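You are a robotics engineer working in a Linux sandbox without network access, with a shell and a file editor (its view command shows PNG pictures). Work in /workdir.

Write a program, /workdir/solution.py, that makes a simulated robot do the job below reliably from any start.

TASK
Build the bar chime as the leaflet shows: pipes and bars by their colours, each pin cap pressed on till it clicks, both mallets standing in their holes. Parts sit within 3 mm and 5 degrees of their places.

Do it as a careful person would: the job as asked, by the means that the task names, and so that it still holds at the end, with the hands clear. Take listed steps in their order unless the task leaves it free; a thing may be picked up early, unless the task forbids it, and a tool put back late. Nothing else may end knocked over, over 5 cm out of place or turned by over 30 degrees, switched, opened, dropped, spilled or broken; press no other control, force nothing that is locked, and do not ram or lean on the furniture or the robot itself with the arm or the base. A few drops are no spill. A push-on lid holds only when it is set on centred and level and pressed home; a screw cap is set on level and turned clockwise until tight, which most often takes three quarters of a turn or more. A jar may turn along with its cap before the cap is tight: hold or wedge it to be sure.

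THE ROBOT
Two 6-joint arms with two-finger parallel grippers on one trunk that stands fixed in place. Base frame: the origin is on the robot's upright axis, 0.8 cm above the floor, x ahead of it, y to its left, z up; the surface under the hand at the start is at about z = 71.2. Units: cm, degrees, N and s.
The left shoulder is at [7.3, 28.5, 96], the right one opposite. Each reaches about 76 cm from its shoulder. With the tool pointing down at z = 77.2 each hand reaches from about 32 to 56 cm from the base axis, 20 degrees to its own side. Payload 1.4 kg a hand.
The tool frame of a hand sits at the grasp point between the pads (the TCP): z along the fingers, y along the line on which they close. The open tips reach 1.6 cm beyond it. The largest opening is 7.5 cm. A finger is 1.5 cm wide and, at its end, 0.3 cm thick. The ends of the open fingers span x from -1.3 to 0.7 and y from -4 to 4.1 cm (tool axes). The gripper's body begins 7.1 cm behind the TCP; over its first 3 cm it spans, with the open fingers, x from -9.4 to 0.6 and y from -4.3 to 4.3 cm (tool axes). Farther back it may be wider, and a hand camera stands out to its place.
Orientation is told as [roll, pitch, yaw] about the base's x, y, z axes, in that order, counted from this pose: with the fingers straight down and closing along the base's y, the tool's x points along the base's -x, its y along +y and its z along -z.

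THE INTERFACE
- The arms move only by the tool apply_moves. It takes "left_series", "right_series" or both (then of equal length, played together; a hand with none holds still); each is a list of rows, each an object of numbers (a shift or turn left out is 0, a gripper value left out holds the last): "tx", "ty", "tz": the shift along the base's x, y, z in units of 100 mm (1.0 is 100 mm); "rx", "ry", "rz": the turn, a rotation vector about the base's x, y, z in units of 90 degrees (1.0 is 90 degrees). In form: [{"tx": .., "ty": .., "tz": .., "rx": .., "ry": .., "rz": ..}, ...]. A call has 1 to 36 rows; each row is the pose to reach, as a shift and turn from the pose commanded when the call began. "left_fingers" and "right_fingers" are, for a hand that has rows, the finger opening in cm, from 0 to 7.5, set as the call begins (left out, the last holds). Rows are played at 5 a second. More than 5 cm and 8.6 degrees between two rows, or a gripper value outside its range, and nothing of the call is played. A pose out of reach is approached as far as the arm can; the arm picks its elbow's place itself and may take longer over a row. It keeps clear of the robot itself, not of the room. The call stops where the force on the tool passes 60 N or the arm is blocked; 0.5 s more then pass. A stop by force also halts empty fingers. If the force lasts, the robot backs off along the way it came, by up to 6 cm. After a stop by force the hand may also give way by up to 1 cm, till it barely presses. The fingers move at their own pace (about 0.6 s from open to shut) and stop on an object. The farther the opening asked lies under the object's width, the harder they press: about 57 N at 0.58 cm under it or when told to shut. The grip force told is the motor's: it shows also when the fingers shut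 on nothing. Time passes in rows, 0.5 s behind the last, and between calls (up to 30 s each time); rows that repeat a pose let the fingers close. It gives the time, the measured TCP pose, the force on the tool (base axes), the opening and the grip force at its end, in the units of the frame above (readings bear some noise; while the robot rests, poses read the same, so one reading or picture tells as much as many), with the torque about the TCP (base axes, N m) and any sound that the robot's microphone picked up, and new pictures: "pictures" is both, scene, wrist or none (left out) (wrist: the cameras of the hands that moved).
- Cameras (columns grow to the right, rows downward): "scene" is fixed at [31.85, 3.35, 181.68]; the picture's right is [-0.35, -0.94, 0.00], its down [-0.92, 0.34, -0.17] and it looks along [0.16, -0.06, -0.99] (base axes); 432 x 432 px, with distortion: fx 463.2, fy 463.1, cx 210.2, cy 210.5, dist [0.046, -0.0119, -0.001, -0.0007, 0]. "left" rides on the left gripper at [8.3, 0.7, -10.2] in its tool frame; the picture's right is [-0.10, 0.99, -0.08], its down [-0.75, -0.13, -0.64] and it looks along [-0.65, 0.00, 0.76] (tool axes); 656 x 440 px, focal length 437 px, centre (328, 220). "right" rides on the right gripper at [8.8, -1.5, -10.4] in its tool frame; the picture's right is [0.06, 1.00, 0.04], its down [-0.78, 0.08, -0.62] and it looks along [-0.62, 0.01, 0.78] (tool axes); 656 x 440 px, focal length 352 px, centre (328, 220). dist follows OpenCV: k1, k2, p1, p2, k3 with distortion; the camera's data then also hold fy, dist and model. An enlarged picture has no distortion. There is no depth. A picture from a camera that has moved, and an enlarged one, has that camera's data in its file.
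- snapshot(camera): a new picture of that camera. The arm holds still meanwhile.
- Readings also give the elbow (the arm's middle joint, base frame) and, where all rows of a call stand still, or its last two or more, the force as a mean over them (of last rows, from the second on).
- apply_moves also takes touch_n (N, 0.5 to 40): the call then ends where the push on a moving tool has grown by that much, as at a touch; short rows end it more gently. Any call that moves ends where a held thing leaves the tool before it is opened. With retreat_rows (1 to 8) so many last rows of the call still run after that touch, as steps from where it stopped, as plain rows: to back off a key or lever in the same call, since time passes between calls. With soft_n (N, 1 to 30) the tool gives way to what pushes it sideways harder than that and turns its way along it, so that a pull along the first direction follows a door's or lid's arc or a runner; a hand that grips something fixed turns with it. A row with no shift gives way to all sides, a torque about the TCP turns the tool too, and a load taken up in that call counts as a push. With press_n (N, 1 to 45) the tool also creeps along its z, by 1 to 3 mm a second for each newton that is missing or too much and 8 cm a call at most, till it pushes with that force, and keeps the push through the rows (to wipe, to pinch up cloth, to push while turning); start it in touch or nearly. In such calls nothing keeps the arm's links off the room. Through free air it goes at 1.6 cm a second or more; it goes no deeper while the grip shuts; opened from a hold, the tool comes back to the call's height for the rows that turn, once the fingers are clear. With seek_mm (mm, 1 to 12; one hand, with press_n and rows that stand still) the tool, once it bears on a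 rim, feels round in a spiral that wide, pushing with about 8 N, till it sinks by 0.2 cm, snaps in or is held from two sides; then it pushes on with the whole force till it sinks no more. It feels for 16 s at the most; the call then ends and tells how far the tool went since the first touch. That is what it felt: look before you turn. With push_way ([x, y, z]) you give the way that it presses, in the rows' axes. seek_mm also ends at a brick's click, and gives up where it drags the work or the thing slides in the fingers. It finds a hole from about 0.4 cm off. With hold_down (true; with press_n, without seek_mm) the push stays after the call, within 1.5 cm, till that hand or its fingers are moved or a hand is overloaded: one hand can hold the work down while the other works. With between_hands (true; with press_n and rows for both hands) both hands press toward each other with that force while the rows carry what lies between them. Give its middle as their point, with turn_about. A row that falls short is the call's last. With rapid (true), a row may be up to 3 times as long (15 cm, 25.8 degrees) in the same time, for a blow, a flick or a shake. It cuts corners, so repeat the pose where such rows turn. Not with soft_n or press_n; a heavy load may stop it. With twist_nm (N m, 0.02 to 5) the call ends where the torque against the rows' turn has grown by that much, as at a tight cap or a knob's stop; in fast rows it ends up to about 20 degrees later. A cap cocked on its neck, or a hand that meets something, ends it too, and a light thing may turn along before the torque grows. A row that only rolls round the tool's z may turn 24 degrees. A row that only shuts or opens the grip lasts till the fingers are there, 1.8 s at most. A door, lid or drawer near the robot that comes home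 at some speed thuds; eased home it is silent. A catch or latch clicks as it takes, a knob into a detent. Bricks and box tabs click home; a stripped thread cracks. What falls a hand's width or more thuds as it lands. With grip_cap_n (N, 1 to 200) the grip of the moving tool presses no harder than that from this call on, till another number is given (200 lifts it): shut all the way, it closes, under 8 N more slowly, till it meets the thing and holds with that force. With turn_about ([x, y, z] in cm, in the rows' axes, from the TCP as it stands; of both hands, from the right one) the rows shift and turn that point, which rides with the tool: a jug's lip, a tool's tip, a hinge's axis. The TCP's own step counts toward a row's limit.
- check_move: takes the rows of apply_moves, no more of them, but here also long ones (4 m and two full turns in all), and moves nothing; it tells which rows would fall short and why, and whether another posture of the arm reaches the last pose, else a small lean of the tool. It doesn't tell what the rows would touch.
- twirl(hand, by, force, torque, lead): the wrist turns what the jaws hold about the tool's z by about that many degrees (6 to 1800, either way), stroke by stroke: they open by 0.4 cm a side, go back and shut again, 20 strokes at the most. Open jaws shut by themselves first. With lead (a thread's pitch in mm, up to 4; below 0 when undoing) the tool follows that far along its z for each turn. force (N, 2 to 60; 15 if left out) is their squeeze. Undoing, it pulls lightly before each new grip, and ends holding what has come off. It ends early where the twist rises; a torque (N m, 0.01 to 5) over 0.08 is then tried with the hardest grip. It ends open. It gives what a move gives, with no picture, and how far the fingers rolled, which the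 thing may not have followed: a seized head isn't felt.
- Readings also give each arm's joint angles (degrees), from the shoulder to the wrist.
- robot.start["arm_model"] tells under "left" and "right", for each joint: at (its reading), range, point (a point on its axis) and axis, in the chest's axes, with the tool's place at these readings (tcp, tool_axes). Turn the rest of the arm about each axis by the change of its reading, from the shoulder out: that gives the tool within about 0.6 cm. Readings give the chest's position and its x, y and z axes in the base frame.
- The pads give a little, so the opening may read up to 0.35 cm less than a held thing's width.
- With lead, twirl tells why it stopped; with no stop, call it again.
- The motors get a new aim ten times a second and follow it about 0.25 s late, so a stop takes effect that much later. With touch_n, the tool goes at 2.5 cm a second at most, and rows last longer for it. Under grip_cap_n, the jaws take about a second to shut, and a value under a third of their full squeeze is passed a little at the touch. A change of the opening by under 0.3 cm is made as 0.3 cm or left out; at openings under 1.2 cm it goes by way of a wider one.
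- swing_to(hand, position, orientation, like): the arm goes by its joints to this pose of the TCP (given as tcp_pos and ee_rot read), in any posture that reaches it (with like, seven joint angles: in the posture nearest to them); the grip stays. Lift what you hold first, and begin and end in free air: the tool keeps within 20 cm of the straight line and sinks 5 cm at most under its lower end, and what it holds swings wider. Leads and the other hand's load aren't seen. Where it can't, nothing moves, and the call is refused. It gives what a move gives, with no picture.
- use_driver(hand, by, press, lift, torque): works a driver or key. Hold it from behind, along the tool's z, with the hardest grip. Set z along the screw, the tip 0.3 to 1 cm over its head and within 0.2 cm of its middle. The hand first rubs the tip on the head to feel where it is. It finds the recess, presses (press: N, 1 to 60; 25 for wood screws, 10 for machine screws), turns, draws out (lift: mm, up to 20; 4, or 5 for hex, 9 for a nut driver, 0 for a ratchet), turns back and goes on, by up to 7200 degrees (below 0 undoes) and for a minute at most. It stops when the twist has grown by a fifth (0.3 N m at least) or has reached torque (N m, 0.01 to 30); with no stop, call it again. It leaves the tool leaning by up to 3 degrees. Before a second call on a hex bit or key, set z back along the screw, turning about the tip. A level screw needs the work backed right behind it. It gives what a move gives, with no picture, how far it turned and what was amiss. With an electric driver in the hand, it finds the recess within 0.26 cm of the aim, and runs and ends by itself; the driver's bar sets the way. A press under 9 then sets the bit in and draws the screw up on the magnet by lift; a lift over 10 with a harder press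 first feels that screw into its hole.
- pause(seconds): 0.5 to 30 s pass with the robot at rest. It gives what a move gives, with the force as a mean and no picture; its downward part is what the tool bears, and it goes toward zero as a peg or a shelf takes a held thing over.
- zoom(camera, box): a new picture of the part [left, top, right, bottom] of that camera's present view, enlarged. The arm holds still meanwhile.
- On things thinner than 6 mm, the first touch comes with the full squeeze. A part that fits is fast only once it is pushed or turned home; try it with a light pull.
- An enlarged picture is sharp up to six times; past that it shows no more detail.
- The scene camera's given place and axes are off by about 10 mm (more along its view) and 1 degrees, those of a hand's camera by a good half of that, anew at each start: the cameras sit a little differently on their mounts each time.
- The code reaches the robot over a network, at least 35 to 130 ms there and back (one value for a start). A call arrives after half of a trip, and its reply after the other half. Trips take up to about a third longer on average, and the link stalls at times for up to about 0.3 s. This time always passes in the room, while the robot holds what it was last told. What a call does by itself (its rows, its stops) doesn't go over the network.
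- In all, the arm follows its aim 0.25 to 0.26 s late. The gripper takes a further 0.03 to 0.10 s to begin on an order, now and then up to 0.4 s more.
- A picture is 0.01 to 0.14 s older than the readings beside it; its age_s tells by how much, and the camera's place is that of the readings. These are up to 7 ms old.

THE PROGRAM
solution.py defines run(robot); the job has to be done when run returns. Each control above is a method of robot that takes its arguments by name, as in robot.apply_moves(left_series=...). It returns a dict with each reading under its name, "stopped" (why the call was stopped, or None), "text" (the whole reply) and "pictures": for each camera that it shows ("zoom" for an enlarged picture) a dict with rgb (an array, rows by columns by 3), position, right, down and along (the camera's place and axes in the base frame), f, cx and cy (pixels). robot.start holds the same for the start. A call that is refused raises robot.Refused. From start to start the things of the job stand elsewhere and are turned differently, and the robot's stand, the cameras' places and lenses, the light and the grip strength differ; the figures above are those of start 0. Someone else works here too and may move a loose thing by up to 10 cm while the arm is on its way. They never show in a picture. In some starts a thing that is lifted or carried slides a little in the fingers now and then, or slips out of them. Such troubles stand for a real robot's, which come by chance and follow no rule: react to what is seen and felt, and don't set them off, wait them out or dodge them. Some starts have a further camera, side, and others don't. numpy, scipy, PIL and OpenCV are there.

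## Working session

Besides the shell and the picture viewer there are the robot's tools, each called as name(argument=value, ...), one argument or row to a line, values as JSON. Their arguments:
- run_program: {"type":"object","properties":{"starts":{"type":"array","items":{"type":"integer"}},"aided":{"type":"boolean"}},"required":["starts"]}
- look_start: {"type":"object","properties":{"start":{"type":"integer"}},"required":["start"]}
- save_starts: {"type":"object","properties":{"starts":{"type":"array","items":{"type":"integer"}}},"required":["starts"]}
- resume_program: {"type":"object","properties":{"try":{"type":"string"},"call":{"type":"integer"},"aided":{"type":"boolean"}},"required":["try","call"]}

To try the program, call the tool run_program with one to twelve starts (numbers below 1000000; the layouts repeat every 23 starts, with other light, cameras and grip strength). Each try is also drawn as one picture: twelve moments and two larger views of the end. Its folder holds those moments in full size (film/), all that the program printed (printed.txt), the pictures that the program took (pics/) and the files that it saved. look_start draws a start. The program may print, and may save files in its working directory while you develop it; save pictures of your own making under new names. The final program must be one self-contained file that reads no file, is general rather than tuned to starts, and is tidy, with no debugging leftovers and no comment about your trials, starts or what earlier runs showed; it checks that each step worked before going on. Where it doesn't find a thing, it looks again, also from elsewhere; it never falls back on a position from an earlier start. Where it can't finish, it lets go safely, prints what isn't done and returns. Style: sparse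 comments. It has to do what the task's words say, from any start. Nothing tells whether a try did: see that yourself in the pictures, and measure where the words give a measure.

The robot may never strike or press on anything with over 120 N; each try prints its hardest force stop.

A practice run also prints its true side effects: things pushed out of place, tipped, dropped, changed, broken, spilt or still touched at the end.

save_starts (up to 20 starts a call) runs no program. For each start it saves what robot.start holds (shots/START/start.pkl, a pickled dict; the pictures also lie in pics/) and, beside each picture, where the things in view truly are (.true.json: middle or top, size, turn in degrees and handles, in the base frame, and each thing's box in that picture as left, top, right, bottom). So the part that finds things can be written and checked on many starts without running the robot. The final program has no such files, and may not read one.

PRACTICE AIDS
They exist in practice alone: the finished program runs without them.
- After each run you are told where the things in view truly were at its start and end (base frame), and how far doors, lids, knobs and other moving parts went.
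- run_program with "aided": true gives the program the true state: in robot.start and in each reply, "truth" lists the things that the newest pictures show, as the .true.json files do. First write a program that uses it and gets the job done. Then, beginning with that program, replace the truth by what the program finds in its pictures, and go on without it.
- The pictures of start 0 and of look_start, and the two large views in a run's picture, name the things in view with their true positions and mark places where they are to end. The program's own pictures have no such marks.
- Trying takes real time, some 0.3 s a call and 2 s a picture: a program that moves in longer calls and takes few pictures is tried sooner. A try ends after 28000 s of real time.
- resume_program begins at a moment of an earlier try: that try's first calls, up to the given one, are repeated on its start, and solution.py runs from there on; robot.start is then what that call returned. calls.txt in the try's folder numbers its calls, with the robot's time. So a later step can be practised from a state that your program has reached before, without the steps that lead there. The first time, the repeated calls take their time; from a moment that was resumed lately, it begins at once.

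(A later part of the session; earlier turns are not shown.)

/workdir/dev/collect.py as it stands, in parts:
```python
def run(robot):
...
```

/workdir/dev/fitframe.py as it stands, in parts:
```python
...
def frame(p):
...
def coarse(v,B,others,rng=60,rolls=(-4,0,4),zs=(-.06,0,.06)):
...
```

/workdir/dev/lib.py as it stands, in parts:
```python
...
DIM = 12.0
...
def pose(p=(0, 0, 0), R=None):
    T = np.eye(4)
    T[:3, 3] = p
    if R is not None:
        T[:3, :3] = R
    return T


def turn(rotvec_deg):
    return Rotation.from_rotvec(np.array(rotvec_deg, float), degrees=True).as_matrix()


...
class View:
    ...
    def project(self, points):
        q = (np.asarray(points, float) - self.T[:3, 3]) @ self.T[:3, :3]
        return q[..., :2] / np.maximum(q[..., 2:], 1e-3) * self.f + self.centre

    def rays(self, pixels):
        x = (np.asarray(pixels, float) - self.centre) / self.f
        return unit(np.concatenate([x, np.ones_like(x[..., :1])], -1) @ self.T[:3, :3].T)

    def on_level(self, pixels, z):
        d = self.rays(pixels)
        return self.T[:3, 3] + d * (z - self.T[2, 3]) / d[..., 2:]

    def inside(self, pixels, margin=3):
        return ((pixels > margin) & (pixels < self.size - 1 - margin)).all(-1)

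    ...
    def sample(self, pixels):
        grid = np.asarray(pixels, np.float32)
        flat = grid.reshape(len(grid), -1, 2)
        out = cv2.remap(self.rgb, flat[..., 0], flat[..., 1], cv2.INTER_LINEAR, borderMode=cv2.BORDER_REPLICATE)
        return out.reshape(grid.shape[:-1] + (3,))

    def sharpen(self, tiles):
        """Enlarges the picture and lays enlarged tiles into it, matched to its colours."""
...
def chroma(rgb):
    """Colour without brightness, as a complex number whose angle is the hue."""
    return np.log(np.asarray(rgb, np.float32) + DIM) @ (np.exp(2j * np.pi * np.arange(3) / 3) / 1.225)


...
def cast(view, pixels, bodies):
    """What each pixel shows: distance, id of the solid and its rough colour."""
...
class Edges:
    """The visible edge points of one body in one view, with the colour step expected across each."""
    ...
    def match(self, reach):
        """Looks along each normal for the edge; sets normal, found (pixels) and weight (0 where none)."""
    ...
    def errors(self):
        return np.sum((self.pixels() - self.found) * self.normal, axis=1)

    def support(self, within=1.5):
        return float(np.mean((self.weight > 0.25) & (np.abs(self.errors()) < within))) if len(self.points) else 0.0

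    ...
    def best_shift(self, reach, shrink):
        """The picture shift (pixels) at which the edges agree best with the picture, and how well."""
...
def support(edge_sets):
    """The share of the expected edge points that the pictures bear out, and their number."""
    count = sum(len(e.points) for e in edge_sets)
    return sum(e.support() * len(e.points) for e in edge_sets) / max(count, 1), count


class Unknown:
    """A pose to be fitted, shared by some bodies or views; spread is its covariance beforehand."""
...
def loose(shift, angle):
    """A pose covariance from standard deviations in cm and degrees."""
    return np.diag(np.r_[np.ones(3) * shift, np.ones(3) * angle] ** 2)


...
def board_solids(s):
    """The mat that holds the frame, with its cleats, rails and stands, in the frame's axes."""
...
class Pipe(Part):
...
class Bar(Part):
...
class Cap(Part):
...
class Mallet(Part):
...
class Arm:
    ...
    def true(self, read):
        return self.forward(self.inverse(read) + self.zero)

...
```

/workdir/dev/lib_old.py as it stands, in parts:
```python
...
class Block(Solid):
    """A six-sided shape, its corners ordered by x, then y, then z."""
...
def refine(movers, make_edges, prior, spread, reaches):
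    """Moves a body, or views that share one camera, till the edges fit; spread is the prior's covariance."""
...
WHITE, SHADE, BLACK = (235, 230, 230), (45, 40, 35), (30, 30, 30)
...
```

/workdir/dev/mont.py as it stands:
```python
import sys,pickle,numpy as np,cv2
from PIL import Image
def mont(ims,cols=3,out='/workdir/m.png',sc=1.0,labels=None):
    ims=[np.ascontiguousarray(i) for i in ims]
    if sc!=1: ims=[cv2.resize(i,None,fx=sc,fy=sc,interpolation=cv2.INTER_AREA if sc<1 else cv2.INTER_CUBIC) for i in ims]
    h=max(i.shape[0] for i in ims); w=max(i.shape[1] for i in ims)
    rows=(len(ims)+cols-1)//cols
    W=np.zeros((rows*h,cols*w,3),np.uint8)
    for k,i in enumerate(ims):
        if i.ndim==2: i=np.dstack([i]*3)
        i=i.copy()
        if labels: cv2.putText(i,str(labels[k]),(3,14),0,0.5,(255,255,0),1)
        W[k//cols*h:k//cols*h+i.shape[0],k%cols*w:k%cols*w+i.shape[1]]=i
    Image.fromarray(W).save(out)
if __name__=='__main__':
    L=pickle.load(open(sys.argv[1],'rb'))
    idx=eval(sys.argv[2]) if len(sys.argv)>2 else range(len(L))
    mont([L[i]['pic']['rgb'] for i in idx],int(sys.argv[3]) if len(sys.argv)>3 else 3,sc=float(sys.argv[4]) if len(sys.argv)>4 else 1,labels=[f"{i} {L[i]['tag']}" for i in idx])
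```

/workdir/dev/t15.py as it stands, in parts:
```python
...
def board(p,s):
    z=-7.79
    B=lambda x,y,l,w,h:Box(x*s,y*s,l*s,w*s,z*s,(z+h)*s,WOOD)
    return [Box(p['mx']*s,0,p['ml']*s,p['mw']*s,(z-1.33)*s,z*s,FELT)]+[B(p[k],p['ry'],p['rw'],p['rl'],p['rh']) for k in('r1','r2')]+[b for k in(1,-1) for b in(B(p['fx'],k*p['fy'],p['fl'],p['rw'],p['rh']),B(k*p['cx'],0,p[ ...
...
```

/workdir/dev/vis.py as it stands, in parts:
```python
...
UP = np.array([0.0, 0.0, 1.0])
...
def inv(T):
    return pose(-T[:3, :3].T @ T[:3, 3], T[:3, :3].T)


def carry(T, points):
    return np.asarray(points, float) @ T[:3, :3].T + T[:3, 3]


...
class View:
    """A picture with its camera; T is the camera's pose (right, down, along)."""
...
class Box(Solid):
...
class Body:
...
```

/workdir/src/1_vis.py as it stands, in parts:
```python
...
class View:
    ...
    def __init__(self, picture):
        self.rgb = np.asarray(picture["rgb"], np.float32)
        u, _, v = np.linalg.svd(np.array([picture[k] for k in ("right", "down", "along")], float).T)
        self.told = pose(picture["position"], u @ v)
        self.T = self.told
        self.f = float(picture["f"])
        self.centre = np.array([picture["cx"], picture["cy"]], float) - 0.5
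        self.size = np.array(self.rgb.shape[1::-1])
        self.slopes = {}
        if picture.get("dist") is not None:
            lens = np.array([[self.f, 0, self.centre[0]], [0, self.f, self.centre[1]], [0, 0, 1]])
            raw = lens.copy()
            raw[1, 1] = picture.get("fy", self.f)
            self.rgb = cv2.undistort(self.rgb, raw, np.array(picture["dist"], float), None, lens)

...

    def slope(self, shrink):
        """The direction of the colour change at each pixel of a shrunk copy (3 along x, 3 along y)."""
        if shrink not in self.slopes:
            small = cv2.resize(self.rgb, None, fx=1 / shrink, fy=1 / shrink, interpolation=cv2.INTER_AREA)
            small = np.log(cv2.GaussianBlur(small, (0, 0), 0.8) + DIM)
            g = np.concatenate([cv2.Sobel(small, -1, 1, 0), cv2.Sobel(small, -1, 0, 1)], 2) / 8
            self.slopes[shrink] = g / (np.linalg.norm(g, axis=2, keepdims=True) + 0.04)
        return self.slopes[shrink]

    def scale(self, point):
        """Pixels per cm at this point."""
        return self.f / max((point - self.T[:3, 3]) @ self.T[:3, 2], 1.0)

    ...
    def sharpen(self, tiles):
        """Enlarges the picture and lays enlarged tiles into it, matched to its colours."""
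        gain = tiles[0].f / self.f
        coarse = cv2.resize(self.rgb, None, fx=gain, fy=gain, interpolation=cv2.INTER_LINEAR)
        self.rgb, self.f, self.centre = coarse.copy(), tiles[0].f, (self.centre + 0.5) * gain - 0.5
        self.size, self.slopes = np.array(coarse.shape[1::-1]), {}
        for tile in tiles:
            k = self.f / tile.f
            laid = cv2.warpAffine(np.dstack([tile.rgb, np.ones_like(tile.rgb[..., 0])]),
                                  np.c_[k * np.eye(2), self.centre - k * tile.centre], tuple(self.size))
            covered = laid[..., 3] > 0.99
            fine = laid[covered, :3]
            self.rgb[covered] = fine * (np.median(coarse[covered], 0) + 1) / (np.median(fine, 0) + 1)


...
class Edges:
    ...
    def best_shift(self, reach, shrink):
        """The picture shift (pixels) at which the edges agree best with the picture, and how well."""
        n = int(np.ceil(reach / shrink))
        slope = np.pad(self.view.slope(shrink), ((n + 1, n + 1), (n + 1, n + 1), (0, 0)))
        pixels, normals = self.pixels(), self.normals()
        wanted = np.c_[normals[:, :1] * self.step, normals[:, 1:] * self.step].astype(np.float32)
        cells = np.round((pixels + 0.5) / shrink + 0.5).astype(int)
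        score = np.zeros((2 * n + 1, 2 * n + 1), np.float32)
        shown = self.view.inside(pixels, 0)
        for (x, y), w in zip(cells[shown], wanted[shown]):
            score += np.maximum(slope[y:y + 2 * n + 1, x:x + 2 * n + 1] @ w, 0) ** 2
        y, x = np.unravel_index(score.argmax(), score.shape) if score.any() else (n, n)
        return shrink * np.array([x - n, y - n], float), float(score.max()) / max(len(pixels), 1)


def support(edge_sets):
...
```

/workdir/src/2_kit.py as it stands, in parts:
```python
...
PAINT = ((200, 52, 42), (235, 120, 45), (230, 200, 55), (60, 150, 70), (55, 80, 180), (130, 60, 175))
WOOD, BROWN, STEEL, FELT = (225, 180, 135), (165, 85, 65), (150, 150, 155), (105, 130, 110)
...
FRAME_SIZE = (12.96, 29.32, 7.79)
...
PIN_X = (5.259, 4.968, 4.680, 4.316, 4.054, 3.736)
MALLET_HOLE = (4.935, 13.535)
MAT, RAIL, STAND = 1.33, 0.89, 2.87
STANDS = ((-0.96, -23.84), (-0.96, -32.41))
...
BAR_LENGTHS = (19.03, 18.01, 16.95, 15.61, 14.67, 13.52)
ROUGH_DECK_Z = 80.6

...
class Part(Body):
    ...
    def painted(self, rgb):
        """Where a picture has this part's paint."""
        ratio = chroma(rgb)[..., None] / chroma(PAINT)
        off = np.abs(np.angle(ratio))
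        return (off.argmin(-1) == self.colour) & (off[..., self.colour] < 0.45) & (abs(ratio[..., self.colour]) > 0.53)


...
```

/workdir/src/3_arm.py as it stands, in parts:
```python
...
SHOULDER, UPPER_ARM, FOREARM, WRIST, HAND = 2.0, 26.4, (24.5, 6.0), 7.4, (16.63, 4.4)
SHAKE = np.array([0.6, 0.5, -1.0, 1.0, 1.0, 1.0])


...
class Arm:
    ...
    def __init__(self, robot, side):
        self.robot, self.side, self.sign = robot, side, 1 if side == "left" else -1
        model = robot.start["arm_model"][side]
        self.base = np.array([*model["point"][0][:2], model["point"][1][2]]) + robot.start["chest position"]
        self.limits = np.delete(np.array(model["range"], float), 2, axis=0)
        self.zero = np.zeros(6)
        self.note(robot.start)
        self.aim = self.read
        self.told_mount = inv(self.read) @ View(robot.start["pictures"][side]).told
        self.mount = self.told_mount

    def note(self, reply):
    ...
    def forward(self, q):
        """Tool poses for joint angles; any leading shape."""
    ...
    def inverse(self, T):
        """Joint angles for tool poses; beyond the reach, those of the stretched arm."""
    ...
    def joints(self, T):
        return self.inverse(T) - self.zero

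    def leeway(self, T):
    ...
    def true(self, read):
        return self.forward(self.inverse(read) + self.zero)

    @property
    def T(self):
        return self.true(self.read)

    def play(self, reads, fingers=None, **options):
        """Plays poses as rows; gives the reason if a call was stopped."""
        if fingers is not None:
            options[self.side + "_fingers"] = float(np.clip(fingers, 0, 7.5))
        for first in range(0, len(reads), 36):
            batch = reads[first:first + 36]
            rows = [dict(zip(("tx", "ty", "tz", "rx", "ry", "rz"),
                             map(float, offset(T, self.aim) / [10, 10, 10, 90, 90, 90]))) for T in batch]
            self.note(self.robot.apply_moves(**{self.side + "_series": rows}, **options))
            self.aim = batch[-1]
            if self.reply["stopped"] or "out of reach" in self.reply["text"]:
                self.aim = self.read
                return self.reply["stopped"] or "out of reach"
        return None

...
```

```bash
cd /workdir && wc -l src/*.py && grep -n "^class \|^def " src/*.py && ls dev | head -50 && cat src/*.py > dev/lib.py && cd dev && python -c "
from lib import *
print([len(p.solids) for p in (Pipe(0,1),Bar(1,1),Cap(1),Mallet(1))], len(board_solids(1)))"
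```

```text
  450 src/1_vis.py
  170 src/2_kit.py
  121 src/3_arm.py
  741 total
src/1_vis.py:16:def unit(v):
src/1_vis.py:21:def pose(p=(0, 0, 0), R=None):
src/1_vis.py:29:def turn(rotvec_deg):
src/1_vis.py:33:def rotvec(R):
src/1_vis.py:37:def inv(T):
src/1_vis.py:41:def carry(T, points):
src/1_vis.py:45:def nudged(T, step):
src/1_vis.py:50:def offset(A, B):
src/1_vis.py:55:def raised(T, height):
src/1_vis.py:61:def swing(a, b):
src/1_vis.py:67:def spun(T, angle):
src/1_vis.py:73:class View:
src/1_vis.py:140:def chroma(rgb):
src/1_vis.py:147:class Solid:
src/1_vis.py:176:def line_samples(a, b, step):
src/1_vis.py:181:def ring_samples(centre, u, v, step):
src/1_vis.py:187:class Block(Solid):
src/1_vis.py:195:class Box(Block):
src/1_vis.py:201:class Round(Solid):
src/1_vis.py:226:class Ball:
src/1_vis.py:249:class Body:
src/1_vis.py:272:def beyond(a, b):
src/1_vis.py:277:def cast(view, pixels, bodies):
src/1_vis.py:296:class Edges:
src/1_vis.py:388:def support(edge_sets):
src/1_vis.py:394:class Unknown:
src/1_vis.py:413:def refine(unknowns, make_edges, reaches):
src/1_vis.py:432:def loose(shift, angle):
src/1_vis.py:437:def aim_roughly(view, body, others, reach, turns=(0,), zooms=(0,)):
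src/2_kit.py:21:def frame_solids(s):
src/2_kit.py:38:def board_solids(s):
src/2_kit.py:50:def room_solids(s):
src/2_kit.py:56:def find_frame(view):
src/2_kit.py:81:def beads(bottom, top, radius):
src/2_kit.py:86:class Part(Body):
src/2_kit.py:110:def lying(lean, height, step):
src/2_kit.py:114:class Pipe(Part):
src/2_kit.py:129:class Bar(Part):
src/2_kit.py:148:class Cap(Part):
src/2_kit.py:161:class Mallet(Part):
src/3_arm.py:10:class Trouble(Exception):
src/3_arm.py:14:def facing(yaw, tilt):
src/3_arm.py:19:class Arm:
D5.pkl
P.pkl
arm0.py
base0.py
bun.py
bundle.py
cal7.pkl
collect.py
fitframe.py
geo0.py
lib.py
lib_old.py
log.py
mont.py
poses5.pkl
sv7.pkl
t10.py
t11.py
t12.py
t13.py
t14.py
t15.py
t16.py
t2.py
t3.py
t4.py
t5.py
t6.py
t7.py
t8.py
t9.py
t_kin.py
vis.py
[6, 3, 3, 2] 11
```

```bash
cd /workdir
ls runs/007_start6/pics | head -12; head -8 runs/007_start6/calls.txt | cut -c1-200; df -h /workdir | tail -1; du -sh runs/007_start6/pics
python - <<'E'
p='/workdir/src/3_arm.py'; t=open(p).read()
t=t.replace('''

class Trouble(''','''SAG = np.array([[0, 0.43, 0, 0, 0, 0], [0, 0.26, 0.45, 0, 0, 0], [0, 0.08, 0.15, 0.6, 0, 0]])
# Sections of a finger: z, its front and back edge (x), its inner and outer face (y).
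FINGER = np.array([(1.6, 0.68, -0.53, 0, 0.28), (-1.06, 0.685, -2.69, 0.047, 0.747),
                   (-5, 0.725, -6.56, 0.378, 2.365), (-7.1, 0.7, -9.4, 0.4, 3)])


class Trouble(''',1).replace('1.0, 1.0, 1.0])\nSAG','1.0, 1.0, 1.0])\nSAG')
t=t.replace('''class Arm:
''','''def hand_solids(width):
    solids = [Box(-4.2, 0, 10.4, 9, -20, -7, BLACK, False)]
    for side in (1, -1):
        for piece in (FINGER[:2], FINGER[1:3]):
            corners = [[(front, inner, z), (front, outer, z), (back, inner, z), (back, inner + 0.3, z)]
                       for z, front, back, inner, outer in piece]
            solids.append(Block((np.stack(corners, 1).reshape(8, 3) + [0, width / 2, 0]) * [1, side, 1], BLACK))
        solids.append(Box(-4, side * (width / 2 + 1.8), 10, 3.6, -8, -4.8, BLACK, False))
    return solids


def finger_spheres():
    spheres = []
    for z in (1.47, 1.1, 0.65, 0.1, -0.6, -1.4, -2.4, -3.7, -5.6):
        front, back, inner, outer = (np.interp(-z, -FINGER[:, 0], column) for column in FINGER.T[1:])
        r = (outer - inner) / 2
        count = int((front - back - 2 * r) / max(0.45, 2 * r)) + 2
        spheres += [(x, inner + r, z, r) for x in np.linspace(front - r, back + r, count)]
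    return np.array(spheres)


FINGER_SPHERES = finger_spheres()
PALM_SPHERES = ([(x, y, -9, 2.7) for x in (-1.2, -4.4, -7.6) for y in (-3, 0, 3)]
                + [(-4.4, 0, -13, 4.5), (-4.4, 0, -17, 4.5)])


def sag(q):
    """Degrees by which the links hang beyond what the motors read."""
    return np.sin(np.radians(np.cumsum(q[..., 1:4], -1))) @ SAG


class Arm:
''')
t=t.replace('''        self.told_mount = inv(self.read) @ View(robot.start["pictures"][side]).told
        self.mount = self.told_mount
''','''        self.mount = inv(self.read) @ View(robot.start["pictures"][side]).told
        self.load, self.hold = None, None
''')
t=t.replace('''        return self.inverse(T) - self.zero
''','''        q = self.inverse(T) - self.zero
        return q - sag(q)
''')
t=t.replace('''        return self.forward(self.inverse(read) + self.zero)
''','''        q = self.inverse(read)
        return self.forward(q + self.zero + sag(q))
''')
i=t.index('    def play(')
t=t[:i]+'''    def hand(self):
        return Body(hand_solids(self.width), self.T)

    def spheres(self, T, width, loaded=True):
        """Centres and radii of spheres that cover the arm, with its load, at the tool poses T."""
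        finger = FINGER_SPHERES + [0, width / 2, 0, 0]
        local = [finger, finger * [1, -1, 1, 1], PALM_SPHERES,
                 np.linspace((1.5, 0, -10.5, 1.2), (*self.mount[:3, 3], 1.9), 4)]
        if loaded and self.load:
            local.append(np.c_[carry(self.hold, self.load.spheres[:, :3]), self.load.spheres[:, 3]])
        local = np.vstack(local)
        q = np.radians(self.inverse(T))[..., None]
        ahead = np.cos(q[..., 0, :]) * [1, 0, 0] - np.sin(q[..., 0, :]) * [0, self.sign, 0]
        lift, slant = q[..., 1, :], q[..., 1, :] + q[..., 2, :] - np.arctan2(*FOREARM[::-1])
        elbow = self.base + SHOULDER * ahead + UPPER_ARM * (np.sin(lift) * ahead + np.cos(lift) * UP)
        wrist = elbow + np.hypot(*FOREARM) * (np.sin(slant) * ahead + np.cos(slant) * UP)
        centres = [T[..., None, :3, 3] + local[:, :3] @ T[..., :3, :3].swapaxes(-1, -2),
                   np.linspace(elbow, wrist, 6, axis=-2)]
        return np.concatenate(centres, -2), np.r_[local[:, 3], [5.0] * 6]

'''+t[i:]
open(p,'w').write(t)
E
sed -n 1,16p src/3_arm.py
```

```text
000_left.json
000_left.png
000_right.json
000_right.png
000_scene.json
000_scene.png
000_side.json
000_side.png
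003_scene.json
003_scene.png
004_zoom.json
004_zoom.png
1 2.0 s apply_moves
2 3.9 s apply_moves
3 4.0 s snapshot
4 6.3 s zoom
5 6.3 s zoom
6 6.4 s zoom
7 6.4 s zoom
8 6.5 s zoom
/dev/vda        252G  1.9G   80G   3% /
12M	runs/007_start6/pics


# ---------------------------------------------------------------- the arms

DOWN = np.diag([-1.0, 1.0, -1.0])
SHOULDER, UPPER_ARM, FOREARM, WRIST, HAND = 2.0, 26.4, (24.5, 6.0), 7.4, (16.63, 4.4)
SHAKE = np.array([0.6, 0.5, -1.0, 1.0, 1.0, 1.0])
SAG = np.array([[0, 0.43, 0, 0, 0, 0], [0, 0.26, 0.45, 0, 0, 0], [0, 0.08, 0.15, 0.6, 0, 0]])
# Sections of a finger: z, its front and back edge (x), its inner and outer face (y).
FINGER = np.array([(1.6, 0.68, -0.53, 0, 0.28), (-1.06, 0.685, -2.69, 0.047, 0.747),
                   (-5, 0.725, -6.56, 0.378, 2.365), (-7.1, 0.7, -9.4, 0.4, 3)])


class Trouble(Exception):
    """A step did not work; the job looks at things again."""
```

```bash
cd /workdir && cat > src/4_bench.py <<'E'


# ---------------------------------------------------------------- what lies where

def hinged(spread, lever):
    """A pose covariance given about a pivot, moved to the point that lies at lever from it."""
    A = np.eye(6)
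    A[:3, 3:] = np.radians(np.cross(np.eye(3), lever)).T
    return A @ spread @ A.T


class Bench:
    """The frame, its surroundings and the parts, as far as they have been seen."""

    def __init__(self, T, s):
        self.T, self.s = T, s
        self.frame, self.board, self.room = (Body(f(s), T) for f in (frame_solids, board_solids, room_solids))
        self.trunk = Body([Box(3, 0, 24, 82, 83.5, 90, BLACK, False)], pose())
        self.deck_z, self.mat_z = T[2, 3], T[2, 3] - FRAME_SIZE[2] * s
        self.pipes, self.bars = [Pipe(i, s) for i in range(6)], [Bar(i, s) for i in range(6)]
        self.caps, self.mallets = [Cap(s) for _ in range(6)], [Mallet(s) for _ in range(2)]
        self.parts = self.pipes + self.bars + self.caps + self.mallets
        cap, mallet = self.caps[0], self.mallets[0]
        self.pins = [bar.seat @ pose((-x * s, 0, bar.length + cap.length)) for bar, x in zip(self.bars, PIN_X)]
        self.holes = [pose((MALLET_HOLE[0] * s, side * MALLET_HOLE[1] * s, mallet.length - mallet.entry))
                      for side in (1, -1)]
        self.stands = [pose((x * s, y * s, mallet.length - FRAME_SIZE[2] * s)) for x, y in STANDS]
        self.unseen = [Body([Box(-14, 0, 46, 90, -9, 1, FELT, False), Box(-1, -28, 5, 15, -9, 10.5, FELT, False)], T)]

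    def bodies(self, but=None):
        return [self.frame, self.board, self.room, self.trunk] + [
            p for p in self.parts if p.T is not None and p is not but]

    def gaps(self, centres, radii, but=None, most=2.0):
        """For sets of spheres, the least gap to each body."""
        return np.stack([b.gaps(centres, radii, most).min(-1) for b in self.bodies(but) + self.unseen], -1)

    def room_for(self, part, T):
        return self.gaps(carry(T, part.spheres[:, :3]), part.spheres[:, 3], part).min()

    def off_mat(self, points):
        """How far points lie outside the mat's outline; below 0 inside."""
        mat = self.board.solids[0]
        return (np.abs(carry(inv(self.T), points) - mat.middle) - mat.half)[..., :2].max(-1)

    def resting(self, view, part, pixel, rests):
        """The poses in which a part whose origin shows at this pixel may lie."""
        fitted = [self.frame] + [bar for bar in self.bars if bar.done]
        under = view.T[2, 3] + view.rays(pixel)[2] * cast(view, pixel[None], fitted)[0][0]
        poses = []
        for R, height in rests:
            off = self.off_mat(view.on_level(pixel, self.mat_z + height))
            if under > self.deck_z - 0.1:
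                levels = [under]
            elif isinstance(part, Bar):
                levels = [self.mat_z + 0.6]
            else:
                levels = [self.mat_z] * int(off < 0.5) + [self.mat_z - MAT * self.s] * int(off > -0.5)
            poses += [pose(view.on_level(pixel, level + height), R) for level in levels]
        return poses

    def doubt(self, part, T):
        """How far a resting part may be from a guessed pose."""
        if isinstance(part, Bar):
            return loose(0.5, 4)
        if isinstance(part, Mallet) and T[2, 2] > 0.9:
            return hinged(loose(0.15, 3), T[:3, 2] * part.length)
        return loose((0.5, 0.5, 0.15), (0.5, 0.5, 10))

    def best_fit(self, view, part, guesses, reach, hands=()):
        """Fits the likeliest of some guessed poses, each within reach (cm); gives merit and pose, or None."""
        known, others, ranked, fits = part.T, self.bodies(part) + list(hands), [], []
        for part.T in guesses:
            scale = view.scale(part.T[:3, 3])
            edges = Edges(view, part, [self.board, *hands], spacing=3, limit=120)
            shift, score = edges.best_shift(reach * scale, 1 + int(reach * scale / 20))
            moved = view.on_level(view.project(part.T[:3, 3]) + shift, part.T[2, 3])
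            ranked.append((score * len(edges.points) ** 0.3, pose(moved, part.T[:3, :3])))
        for _, part.T in sorted(ranked, key=lambda r: -r[0])[:4]:
            edge_sets, _ = refine([Unknown([part], self.doubt(part, part.T))],
                                  lambda: [Edges(view, part, others, spacing=3)], (6, 3, 2))
            share, count = support(edge_sets)
            if share > 0.5 and count > 15 and self.room_for(part, part.T) > -0.7 and self.coloured(view, part, others):
                fits.append(((share - 0.45) * count, part.T))
        part.T = known
        return max(fits, key=lambda f: f[0], default=None)

    def coloured(self, view, part, others):
        """Whether the picture has the part's paint where it should."""
        if part.colour is None:
            return True
        solid = next(s for s in part.solids if tuple(s.colour) == PAINT[part.colour])
        box = view.project(carry(part.T, solid.corners))
        pixels = np.stack(np.meshgrid(*np.linspace(box.min(0), box.max(0), 25).T), -1).reshape(-1, 2)
        pixels = pixels[view.inside(pixels) & (cast(view, pixels, [part] + others)[1] == id(solid))]
        return len(pixels) > 0 and part.painted(view.sample(pixels)).mean() > 0.45

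    def spots(self, part, grid, flat):
        """The points of the flattened picture at which it looks most like this part."""
        if part.colour is not None:
            mask = cv2.morphologyEx(part.painted(flat).astype(np.uint8), cv2.MORPH_CLOSE, np.ones((5, 5)))
            _, _, stats, middles = cv2.connectedComponentsWithStats(mask)
            area, extent = stats[1:, 4] * CELL ** 2, stats[1:, 2:4].max(1) * CELL
            area = area * (extent > 4 if isinstance(part, Bar) else extent < 6)
            return [grid[int(middles[k + 1, 1]), int(middles[k + 1, 0])] for k in np.argsort(-area)[:5] if area[k] > 0.5]
        light = np.log(flat.mean(2) + DIM) * (1 if isinstance(part, Cap) else -1)
        size = part.width / CELL
        blob = cv2.GaussianBlur(light, (0, 0), 0.25 * size) - cv2.GaussianBlur(light, (0, 0), 0.5 * size)
        xx, yy, xy = (cv2.Sobel(blob, -1, *order, ksize=5) for order in ((2, 0), (0, 2), (1, 1)))
        peak = ((blob == cv2.dilate(blob, np.ones((11, 11)))) & (blob > 0.012) & (abs(chroma(flat)) < 0.3)
                & (xx * yy - xy ** 2 > 0.15 * (xx + yy) ** 2))
        return list(grid[peak][np.argsort(-blob[peak])])

    def search(self, view, hands=()):
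        """Checks the loose parts in view and looks for those that are missing."""
        xs, ys = np.meshgrid(np.arange(-36, 21, CELL), np.arange(-56, 56, CELL), indexing="ij")
        grid = carry(self.T, np.stack([xs, ys, np.full_like(xs, self.mat_z + 1 - self.deck_z)], -1))
        flat = view.sample(view.project(grid))
        for part in self.parts:
            if part.T is None and isinstance(part, Mallet):
                for socket in self.stands + self.holes:
                    foot = self.T @ socket @ pose((0, 0, -part.length))
                    leans = [foot @ pose(R=turn((x, y, 0))) @ pose((0, 0, part.length))
                             for x in np.arange(-3, 4, 1.5) for y in np.arange(-3, 4, 1.5)]
                    found = part.T is None and self.best_fit(view, part, leans, 0.2, hands)
                    if found:
                        part.T = found[1]
        for kind in [[p] for p in self.bars + self.pipes] + [self.mallets, self.caps]:
            missing = [p for p in kind if p.T is None]
            if missing:
                pixels = view.project(np.reshape(self.spots(missing[0], grid, flat), (-1, 3)))
                self.assign(view, missing, pixels[view.inside(pixels)], hands)

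    def assign(self, view, missing, pixels, hands):
        """Gives missing parts of one kind the best poses that fit at these pixels."""
        part = missing[0]
        if part.colour is None:
            grounds = [self.room.solids[0], self.board.solids[0], self.frame.solids[0]] + [
                bar.solids[0] for bar in self.bars if bar.done]
            bare = np.isin(cast(view, pixels, self.bodies() + list(hands))[1], [id(s) for s in grounds])
            pixels = pixels[bare][:len(missing) + 8]
        reach = 4 if isinstance(part, Bar) else 0.35 * part.width
        fits = [self.best_fit(view, part, self.resting(view, part, pixel, part.rests), reach, hands) for pixel in pixels]
        for _, T in sorted(filter(None, fits), key=lambda f: -f[0]):
            if missing and self.room_for(missing[-1], T) > -0.7:
                missing.pop().T = T
E
sed -i 's/^ROUGH_DECK_Z = 80.6/ROUGH_DECK_Z = 80.6\nCELL = 0.125/' src/2_kit.py
cat > dev/dv.py <<'E'
from lib import *
import lib,pickle,time,json,sys
from mont import mont
np.set_printoptions(precision=2,suppress=True,linewidth=190)
def draw(v,Es,sc=1):
    im=np.clip(v.rgb,0,255).astype(np.uint8)
    im=cv2.resize(im,None,fx=sc,fy=sc,interpolation=cv2.INTER_CUBIC)
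    for E in Es:
        if not hasattr(E,'weight'): E.match(2)
        ok=(E.weight>.25)&(np.abs(E.errors())<1.5)
        for p,o in zip(E.pixels(),ok):
            cv2.circle(im,tuple(int(x) for x in np.round(((p+.5)*sc-.5)*16)),10,(0,255,255) if o else (255,0,255),-1,cv2.LINE_AA,4)
    return im
def crop(v,Es,p,half=100,sc=3):
    c=(v.project(p)*sc).astype(int).clip(0,v.size*sc)+half
    return np.pad(draw(v,Es,sc),((half,half),(half,half),(0,0)))[c[1]-half:c[1]+half,c[0]-half:c[0]+half]
E
cat > dev/u1.py <<'E'
from dv import *
OUT=pickle.load(open('cal7.pkl','rb')); SV=pickle.load(open('sv7.pkl','rb')); ims=[]
for i,o in OUT.items():
    if len(sys.argv)>1 and str(i) not in sys.argv[1:]: continue
    t0=time.time()
    L=pickle.load(open(f'../runs/007_start{i}/log.pkl','rb')); v=View(L[0]['pic']); v.sharpen([View(e['pic']) for e in L[2:7]]); v.T=SV[i]
    B=Bench(o['F'],o['s']); B.unseen=[]; B.search(v)
    tr=json.load(open(f'../shots/{i}/pics/000_scene.true.json'))['things']; out=[]
    for p in B.parts:
        if p.T is None: out.append('MISSING '+p.name); continue
        c=carry(p.T,(p.low+p.high)/2); E=Edges(v,p,B.bodies(),3); E.match(2)
        d=min([np.linalg.norm(c-t['centre']) for t in tr if set(p.name.split())<=set(t['name'].split())]+[99])
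        out.append(f"{p.name[0]}{E.support()*100:.0f}"+(f'/{len(E.points)}' if isinstance(p,Cap) else f'!{d:.1f}' if d>1.5 else '')+(f'^{np.degrees(np.arccos(p.T[2,2])):.0f}' if p.T[2,2]<.999 else ''))
        if isinstance(p,Cap): ims.append(crop(v,[E],p.T[:3,3],60))
    print(i,f'{time.time()-t0:.0f}s',*out)
mont(ims,12)
E
cat src/*.py > dev/lib.py; cd dev; python u1.py
```

```text
bash:  2289 Killed                     python u1.py
```

View /workdir/m.png

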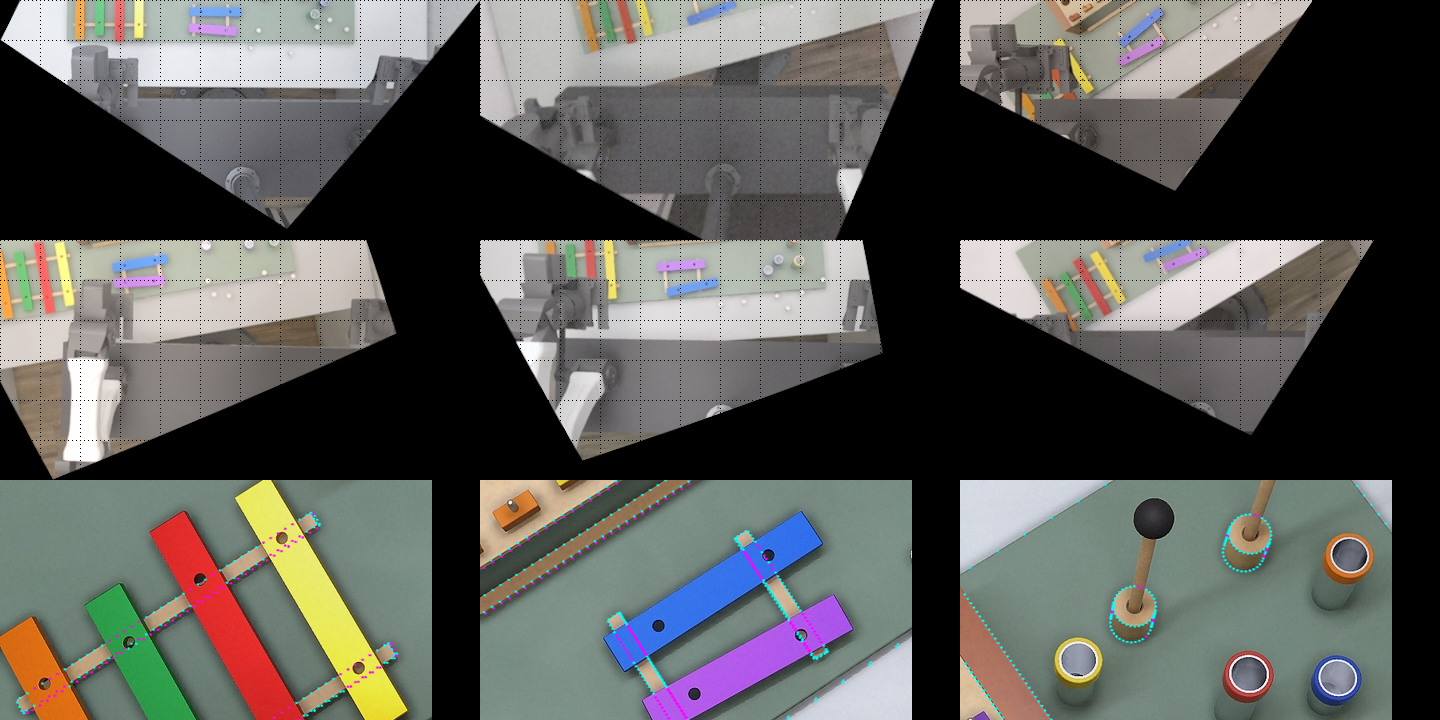

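```bash
cd /workdir && python - <<'E'
p='src/1_vis.py'; t=open(p).read()
i=t.index('    def slope(self'); j=t.index('    def scale(')
t=t[:i]+'''    def slope(self, corner, cells, shrink):
        """The direction of the colour change in a shrunk window of the picture (3 along x, 3 along y)."""
        window = cv2.warpAffine(self.rgb, np.c_[np.eye(2), -corner], tuple(cells * shrink),
                                flags=cv2.INTER_NEAREST, borderMode=cv2.BORDER_REPLICATE)
        small = np.log(cv2.GaussianBlur(cv2.resize(window, tuple(cells), interpolation=cv2.INTER_AREA), (0, 0), 0.8) + DIM)
        g = np.concatenate([cv2.Sobel(small, -1, 1, 0), cv2.Sobel(small, -1, 0, 1)], 2) / 8
        return g / (np.linalg.norm(g, axis=2, keepdims=True) + 0.04)

'''+t[j:]
t=t.replace("        self.slopes = {}\n","").replace("self.size, self.slopes = np.array(coarse.shape[1::-1]), {}","self.size = np.array(coarse.shape[1::-1])")
i=t.index('        n = int(np.ceil(reach / shrink))'); j=t.index('        y, x = np.unravel_index(score.argmax()')
t=t[:i]+'''        n = int(np.ceil(reach / shrink))
        pixels, normals = self.pixels(), self.normals()
        shown = self.view.inside(pixels, 0)
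        if not shown.any():
            return np.zeros(2), 0.0
        wanted = np.c_[normals[:, :1] * self.step, normals[:, 1:] * self.step].astype(np.float32)[shown]
        corner = np.floor(pixels[shown].min(0)) - (n + 2) * shrink
        cells = ((pixels[shown] - corner + 0.5) // shrink).astype(int)
        slope = self.view.slope(corner, cells.max(0) + n + 3, shrink)
        score = np.zeros((2 * n + 1, 2 * n + 1), np.float32)
        for (x, y), w in zip(cells, wanted):
            score += np.maximum(slope[y - n:y + n + 1, x - n:x + n + 1] @ w, 0) ** 2
'''+t[j:]
t=t.replace("float(score.max()) / max(len(pixels), 1)","float(score.max()) / len(pixels)")
open(p,'w').write(t)
p='dev/dv.py'; t=open(p).read()
t=t[:t.index('def draw')]+'''def draw(v,Es,sc=1,corner=(0,0),size=None):
    corner=np.array(corner,float); size=tuple(int(x) for x in (v.size*sc if size is None else size))
    im=np.clip(cv2.warpAffine(v.rgb,np.c_[np.eye(2)*sc,-corner*sc],size,flags=cv2.INTER_CUBIC),0,255).astype(np.uint8)
    for E in Es:
        if E.view is not v: continue
        if not hasattr(E,'weight'): E.match(2)
        ok=(E.weight>.25)&(np.abs(E.errors())<1.5)
        for p,o in zip(E.pixels(),ok):
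            cv2.circle(im,tuple(int(x) for x in np.round((p-corner)*sc*16)),10,(0,255,255) if o else (255,0,255),-1,cv2.LINE_AA,4)
    return im
def crop(v,Es,p,half=100,sc=3):
    return draw(v,Es,sc,v.project(p)-half/sc,(2*half,2*half))
'''
open(p,'w').write(t)
E
cat src/*.py > dev/lib.py; cd dev; python u1.py
```

```text
0 17s r82 o87 y86 g73 b86 p84 r82!1.6 o72!2.0 y75!1.8 g97!1.6 b98!1.9 p99!2.0 p65/51^180 p71/52 p81/47 p80/51 p82/50 p86/49 MISSING mallet MISSING mallet
1 17s r87 o81 y82 g88 b91 p65!12.0^84 r79 o93 y77 g85 b97^6 p93 MISSING pin cap p55/55^90 p67/54^180 p72/54 p79/53 p75/53 MISSING mallet MISSING mallet
2 16s r76 o84 y72 MISSING green pipe MISSING blue pipe p88 r100^8 o77 y96^6 g85 b69^3 p100^4 p63/54^90 p67/51^180 p66/50^180 p76/49 p78/49 p79/48 MISSING mallet m54!39.9^87
3 19s r81 o81 y88 g82 b89 p68!17.5^84 MISSING red bar o83!10.1^10 y97^7 g88 b100 p97^3 p74/47^90 p77/47 p73/51^180 p74/50^180 p77/48 p78/51 MISSING mallet MISSING mallet
4 19s r90 o89 y90 g57!23.4^86 b94 p88 r96!1.5 o97!1.8 y98!1.8 g98 b74 p68 p67/54 p67/55^180 p70/64^90 p77/53 p76/55 p81/54 MISSING mallet MISSING mallet
5 21s r100 o85 y90 g72 MISSING blue pipe p99 r98 o99 y95 g97 b94!1.5^4 p91 p71/59^180 p75/55 p75/57 p77/53 p78/58 p89/57 MISSING mallet MISSING mallet
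6 19s r51!47.6^88 o85!1.8 y90!2.2 g89!2.1 b94!2.2 MISSING purple pipe MISSING red bar MISSING orange bar y69!2.9 MISSING green bar b91!2.4 p77!2.1 p52/25^90 p53/34^90 p53/51^90 p48/66^90 p59/44^90 p75/61 MISSING mallet MISSING mallet
7 19s r81!1.6 o89 y82 g85!1.6 b89 p51!13.4^84 r73 o77 y73 g92 b78 p100!1.6^5 p72/53 p76/54 p78/55 p78/58^180 p79/58^180 p80/59^180 MISSING mallet MISSING mallet
8 16s r80!1.7 o80!2.1 y87!1.7 g86!1.9 b90!1.6 p90!1.9 r81^4 o78 y95^7 g93 b100!1.6 p98!1.5 p66/53^180 p70/43^90 p69/62^90 p71/52 p70/63^90 p79/53 MISSING mallet MISSING mallet
9 13s r80 o83 y84 g82 b86 p80 r81 o83 y77 g80^5 b100^5 p100 p59/44^90 p71/51^180 p73/48 p75/51 p83/48 p85/48 MISSING mallet MISSING mallet
10 13s MISSING red pipe o89 y90 g90 b93 MISSING purple pipe r53 MISSING orange bar y66 g58 b78 p80 MISSING pin cap MISSING pin cap p54/65^90 p73/59 p80/49 p82/56 MISSING mallet MISSING mallet
11 15s MISSING red pipe o84 y87 MISSING green pipe MISSING blue pipe MISSING purple pipe r99 o83 y99 g93 b94 p99!1.7 p70/40^90 p62/56^90 p73/56^90 p79/48^180 p78/36 p81/53^180 MISSING mallet MISSING mallet
```

```bash
cd /workdir/dev && cp ../m.png ../m2.png && cat > u2.py <<'E'
from dv import *
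OUT=pickle.load(open('cal7.pkl','rb')); SV=pickle.load(open('sv7.pkl','rb')); ims=[]
for i in(2,):
    o=OUT[i]
    L=pickle.load(open(f'../runs/007_start{i}/log.pkl','rb')); v=View(L[0]['pic']); v.sharpen([View(e['pic']) for e in L[2:7]]); v.T=SV[i]
    B=Bench(o['F'],o['s']); B.unseen=[]
    import cProfile,pstats; cProfile.run('B.search(v)','/tmp/p'); pstats.Stats('/tmp/p').sort_stats('cumtime').print_stats(14)
    for m,s in zip(B.mallets,B.stands): m.T=B.T@s; print(B.room_for(m,m.T))
    ims.append(crop(v,[Edges(v,p,B.bodies(),3) for p in B.parts if p.T is not None],carry(B.T,(-12,0,-8)),600,1.05))
mont(ims,1)
E
python u2.py | cut -c1-130 | tail -22
```

```text
   Ordered by: cumulative time
   List reduced from 264 to 14 due to restriction <14>

   ncalls  tottime  percall  cumtime  percall filename:lineno(function)
        1    0.000    0.000   14.655   14.655 {built-in method builtins.exec}
        1    0.001    0.001   14.655   14.655 <string>:1(<module>)
        1    0.002    0.002   14.655   14.655 /workdir/dev/lib.py:914(search)
       60    0.054    0.001   13.640    0.227 /workdir/dev/lib.py:870(best_fit)
       14    0.003    0.000   12.947    0.925 /workdir/dev/lib.py:934(assign)
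     3038    0.347    0.000    6.901    0.002 /workdir/dev/lib.py:297(__init__)
     2318    1.936    0.001    4.947    0.002 /workdir/dev/lib.py:371(best_shift)
      240    0.076    0.000    3.827    0.016 /workdir/dev/lib.py:414(refine)
     3120    1.168    0.000    3.499    0.001 /workdir/dev/lib.py:275(cast)
     2318    0.944    0.000    2.640    0.001 /workdir/dev/lib.py:105(slope)
      720    0.004    0.000    2.433    0.003 /workdir/dev/lib.py:881(<lambda>)
   159245    1.593    0.000    1.593    0.000 {method 'reduce' of 'numpy.ufunc' objects}
    17541    0.668    0.000    1.237    0.000 /workdir/dev/lib.py:164(hit)


-1.62457255614143
-1.62457255614143
```

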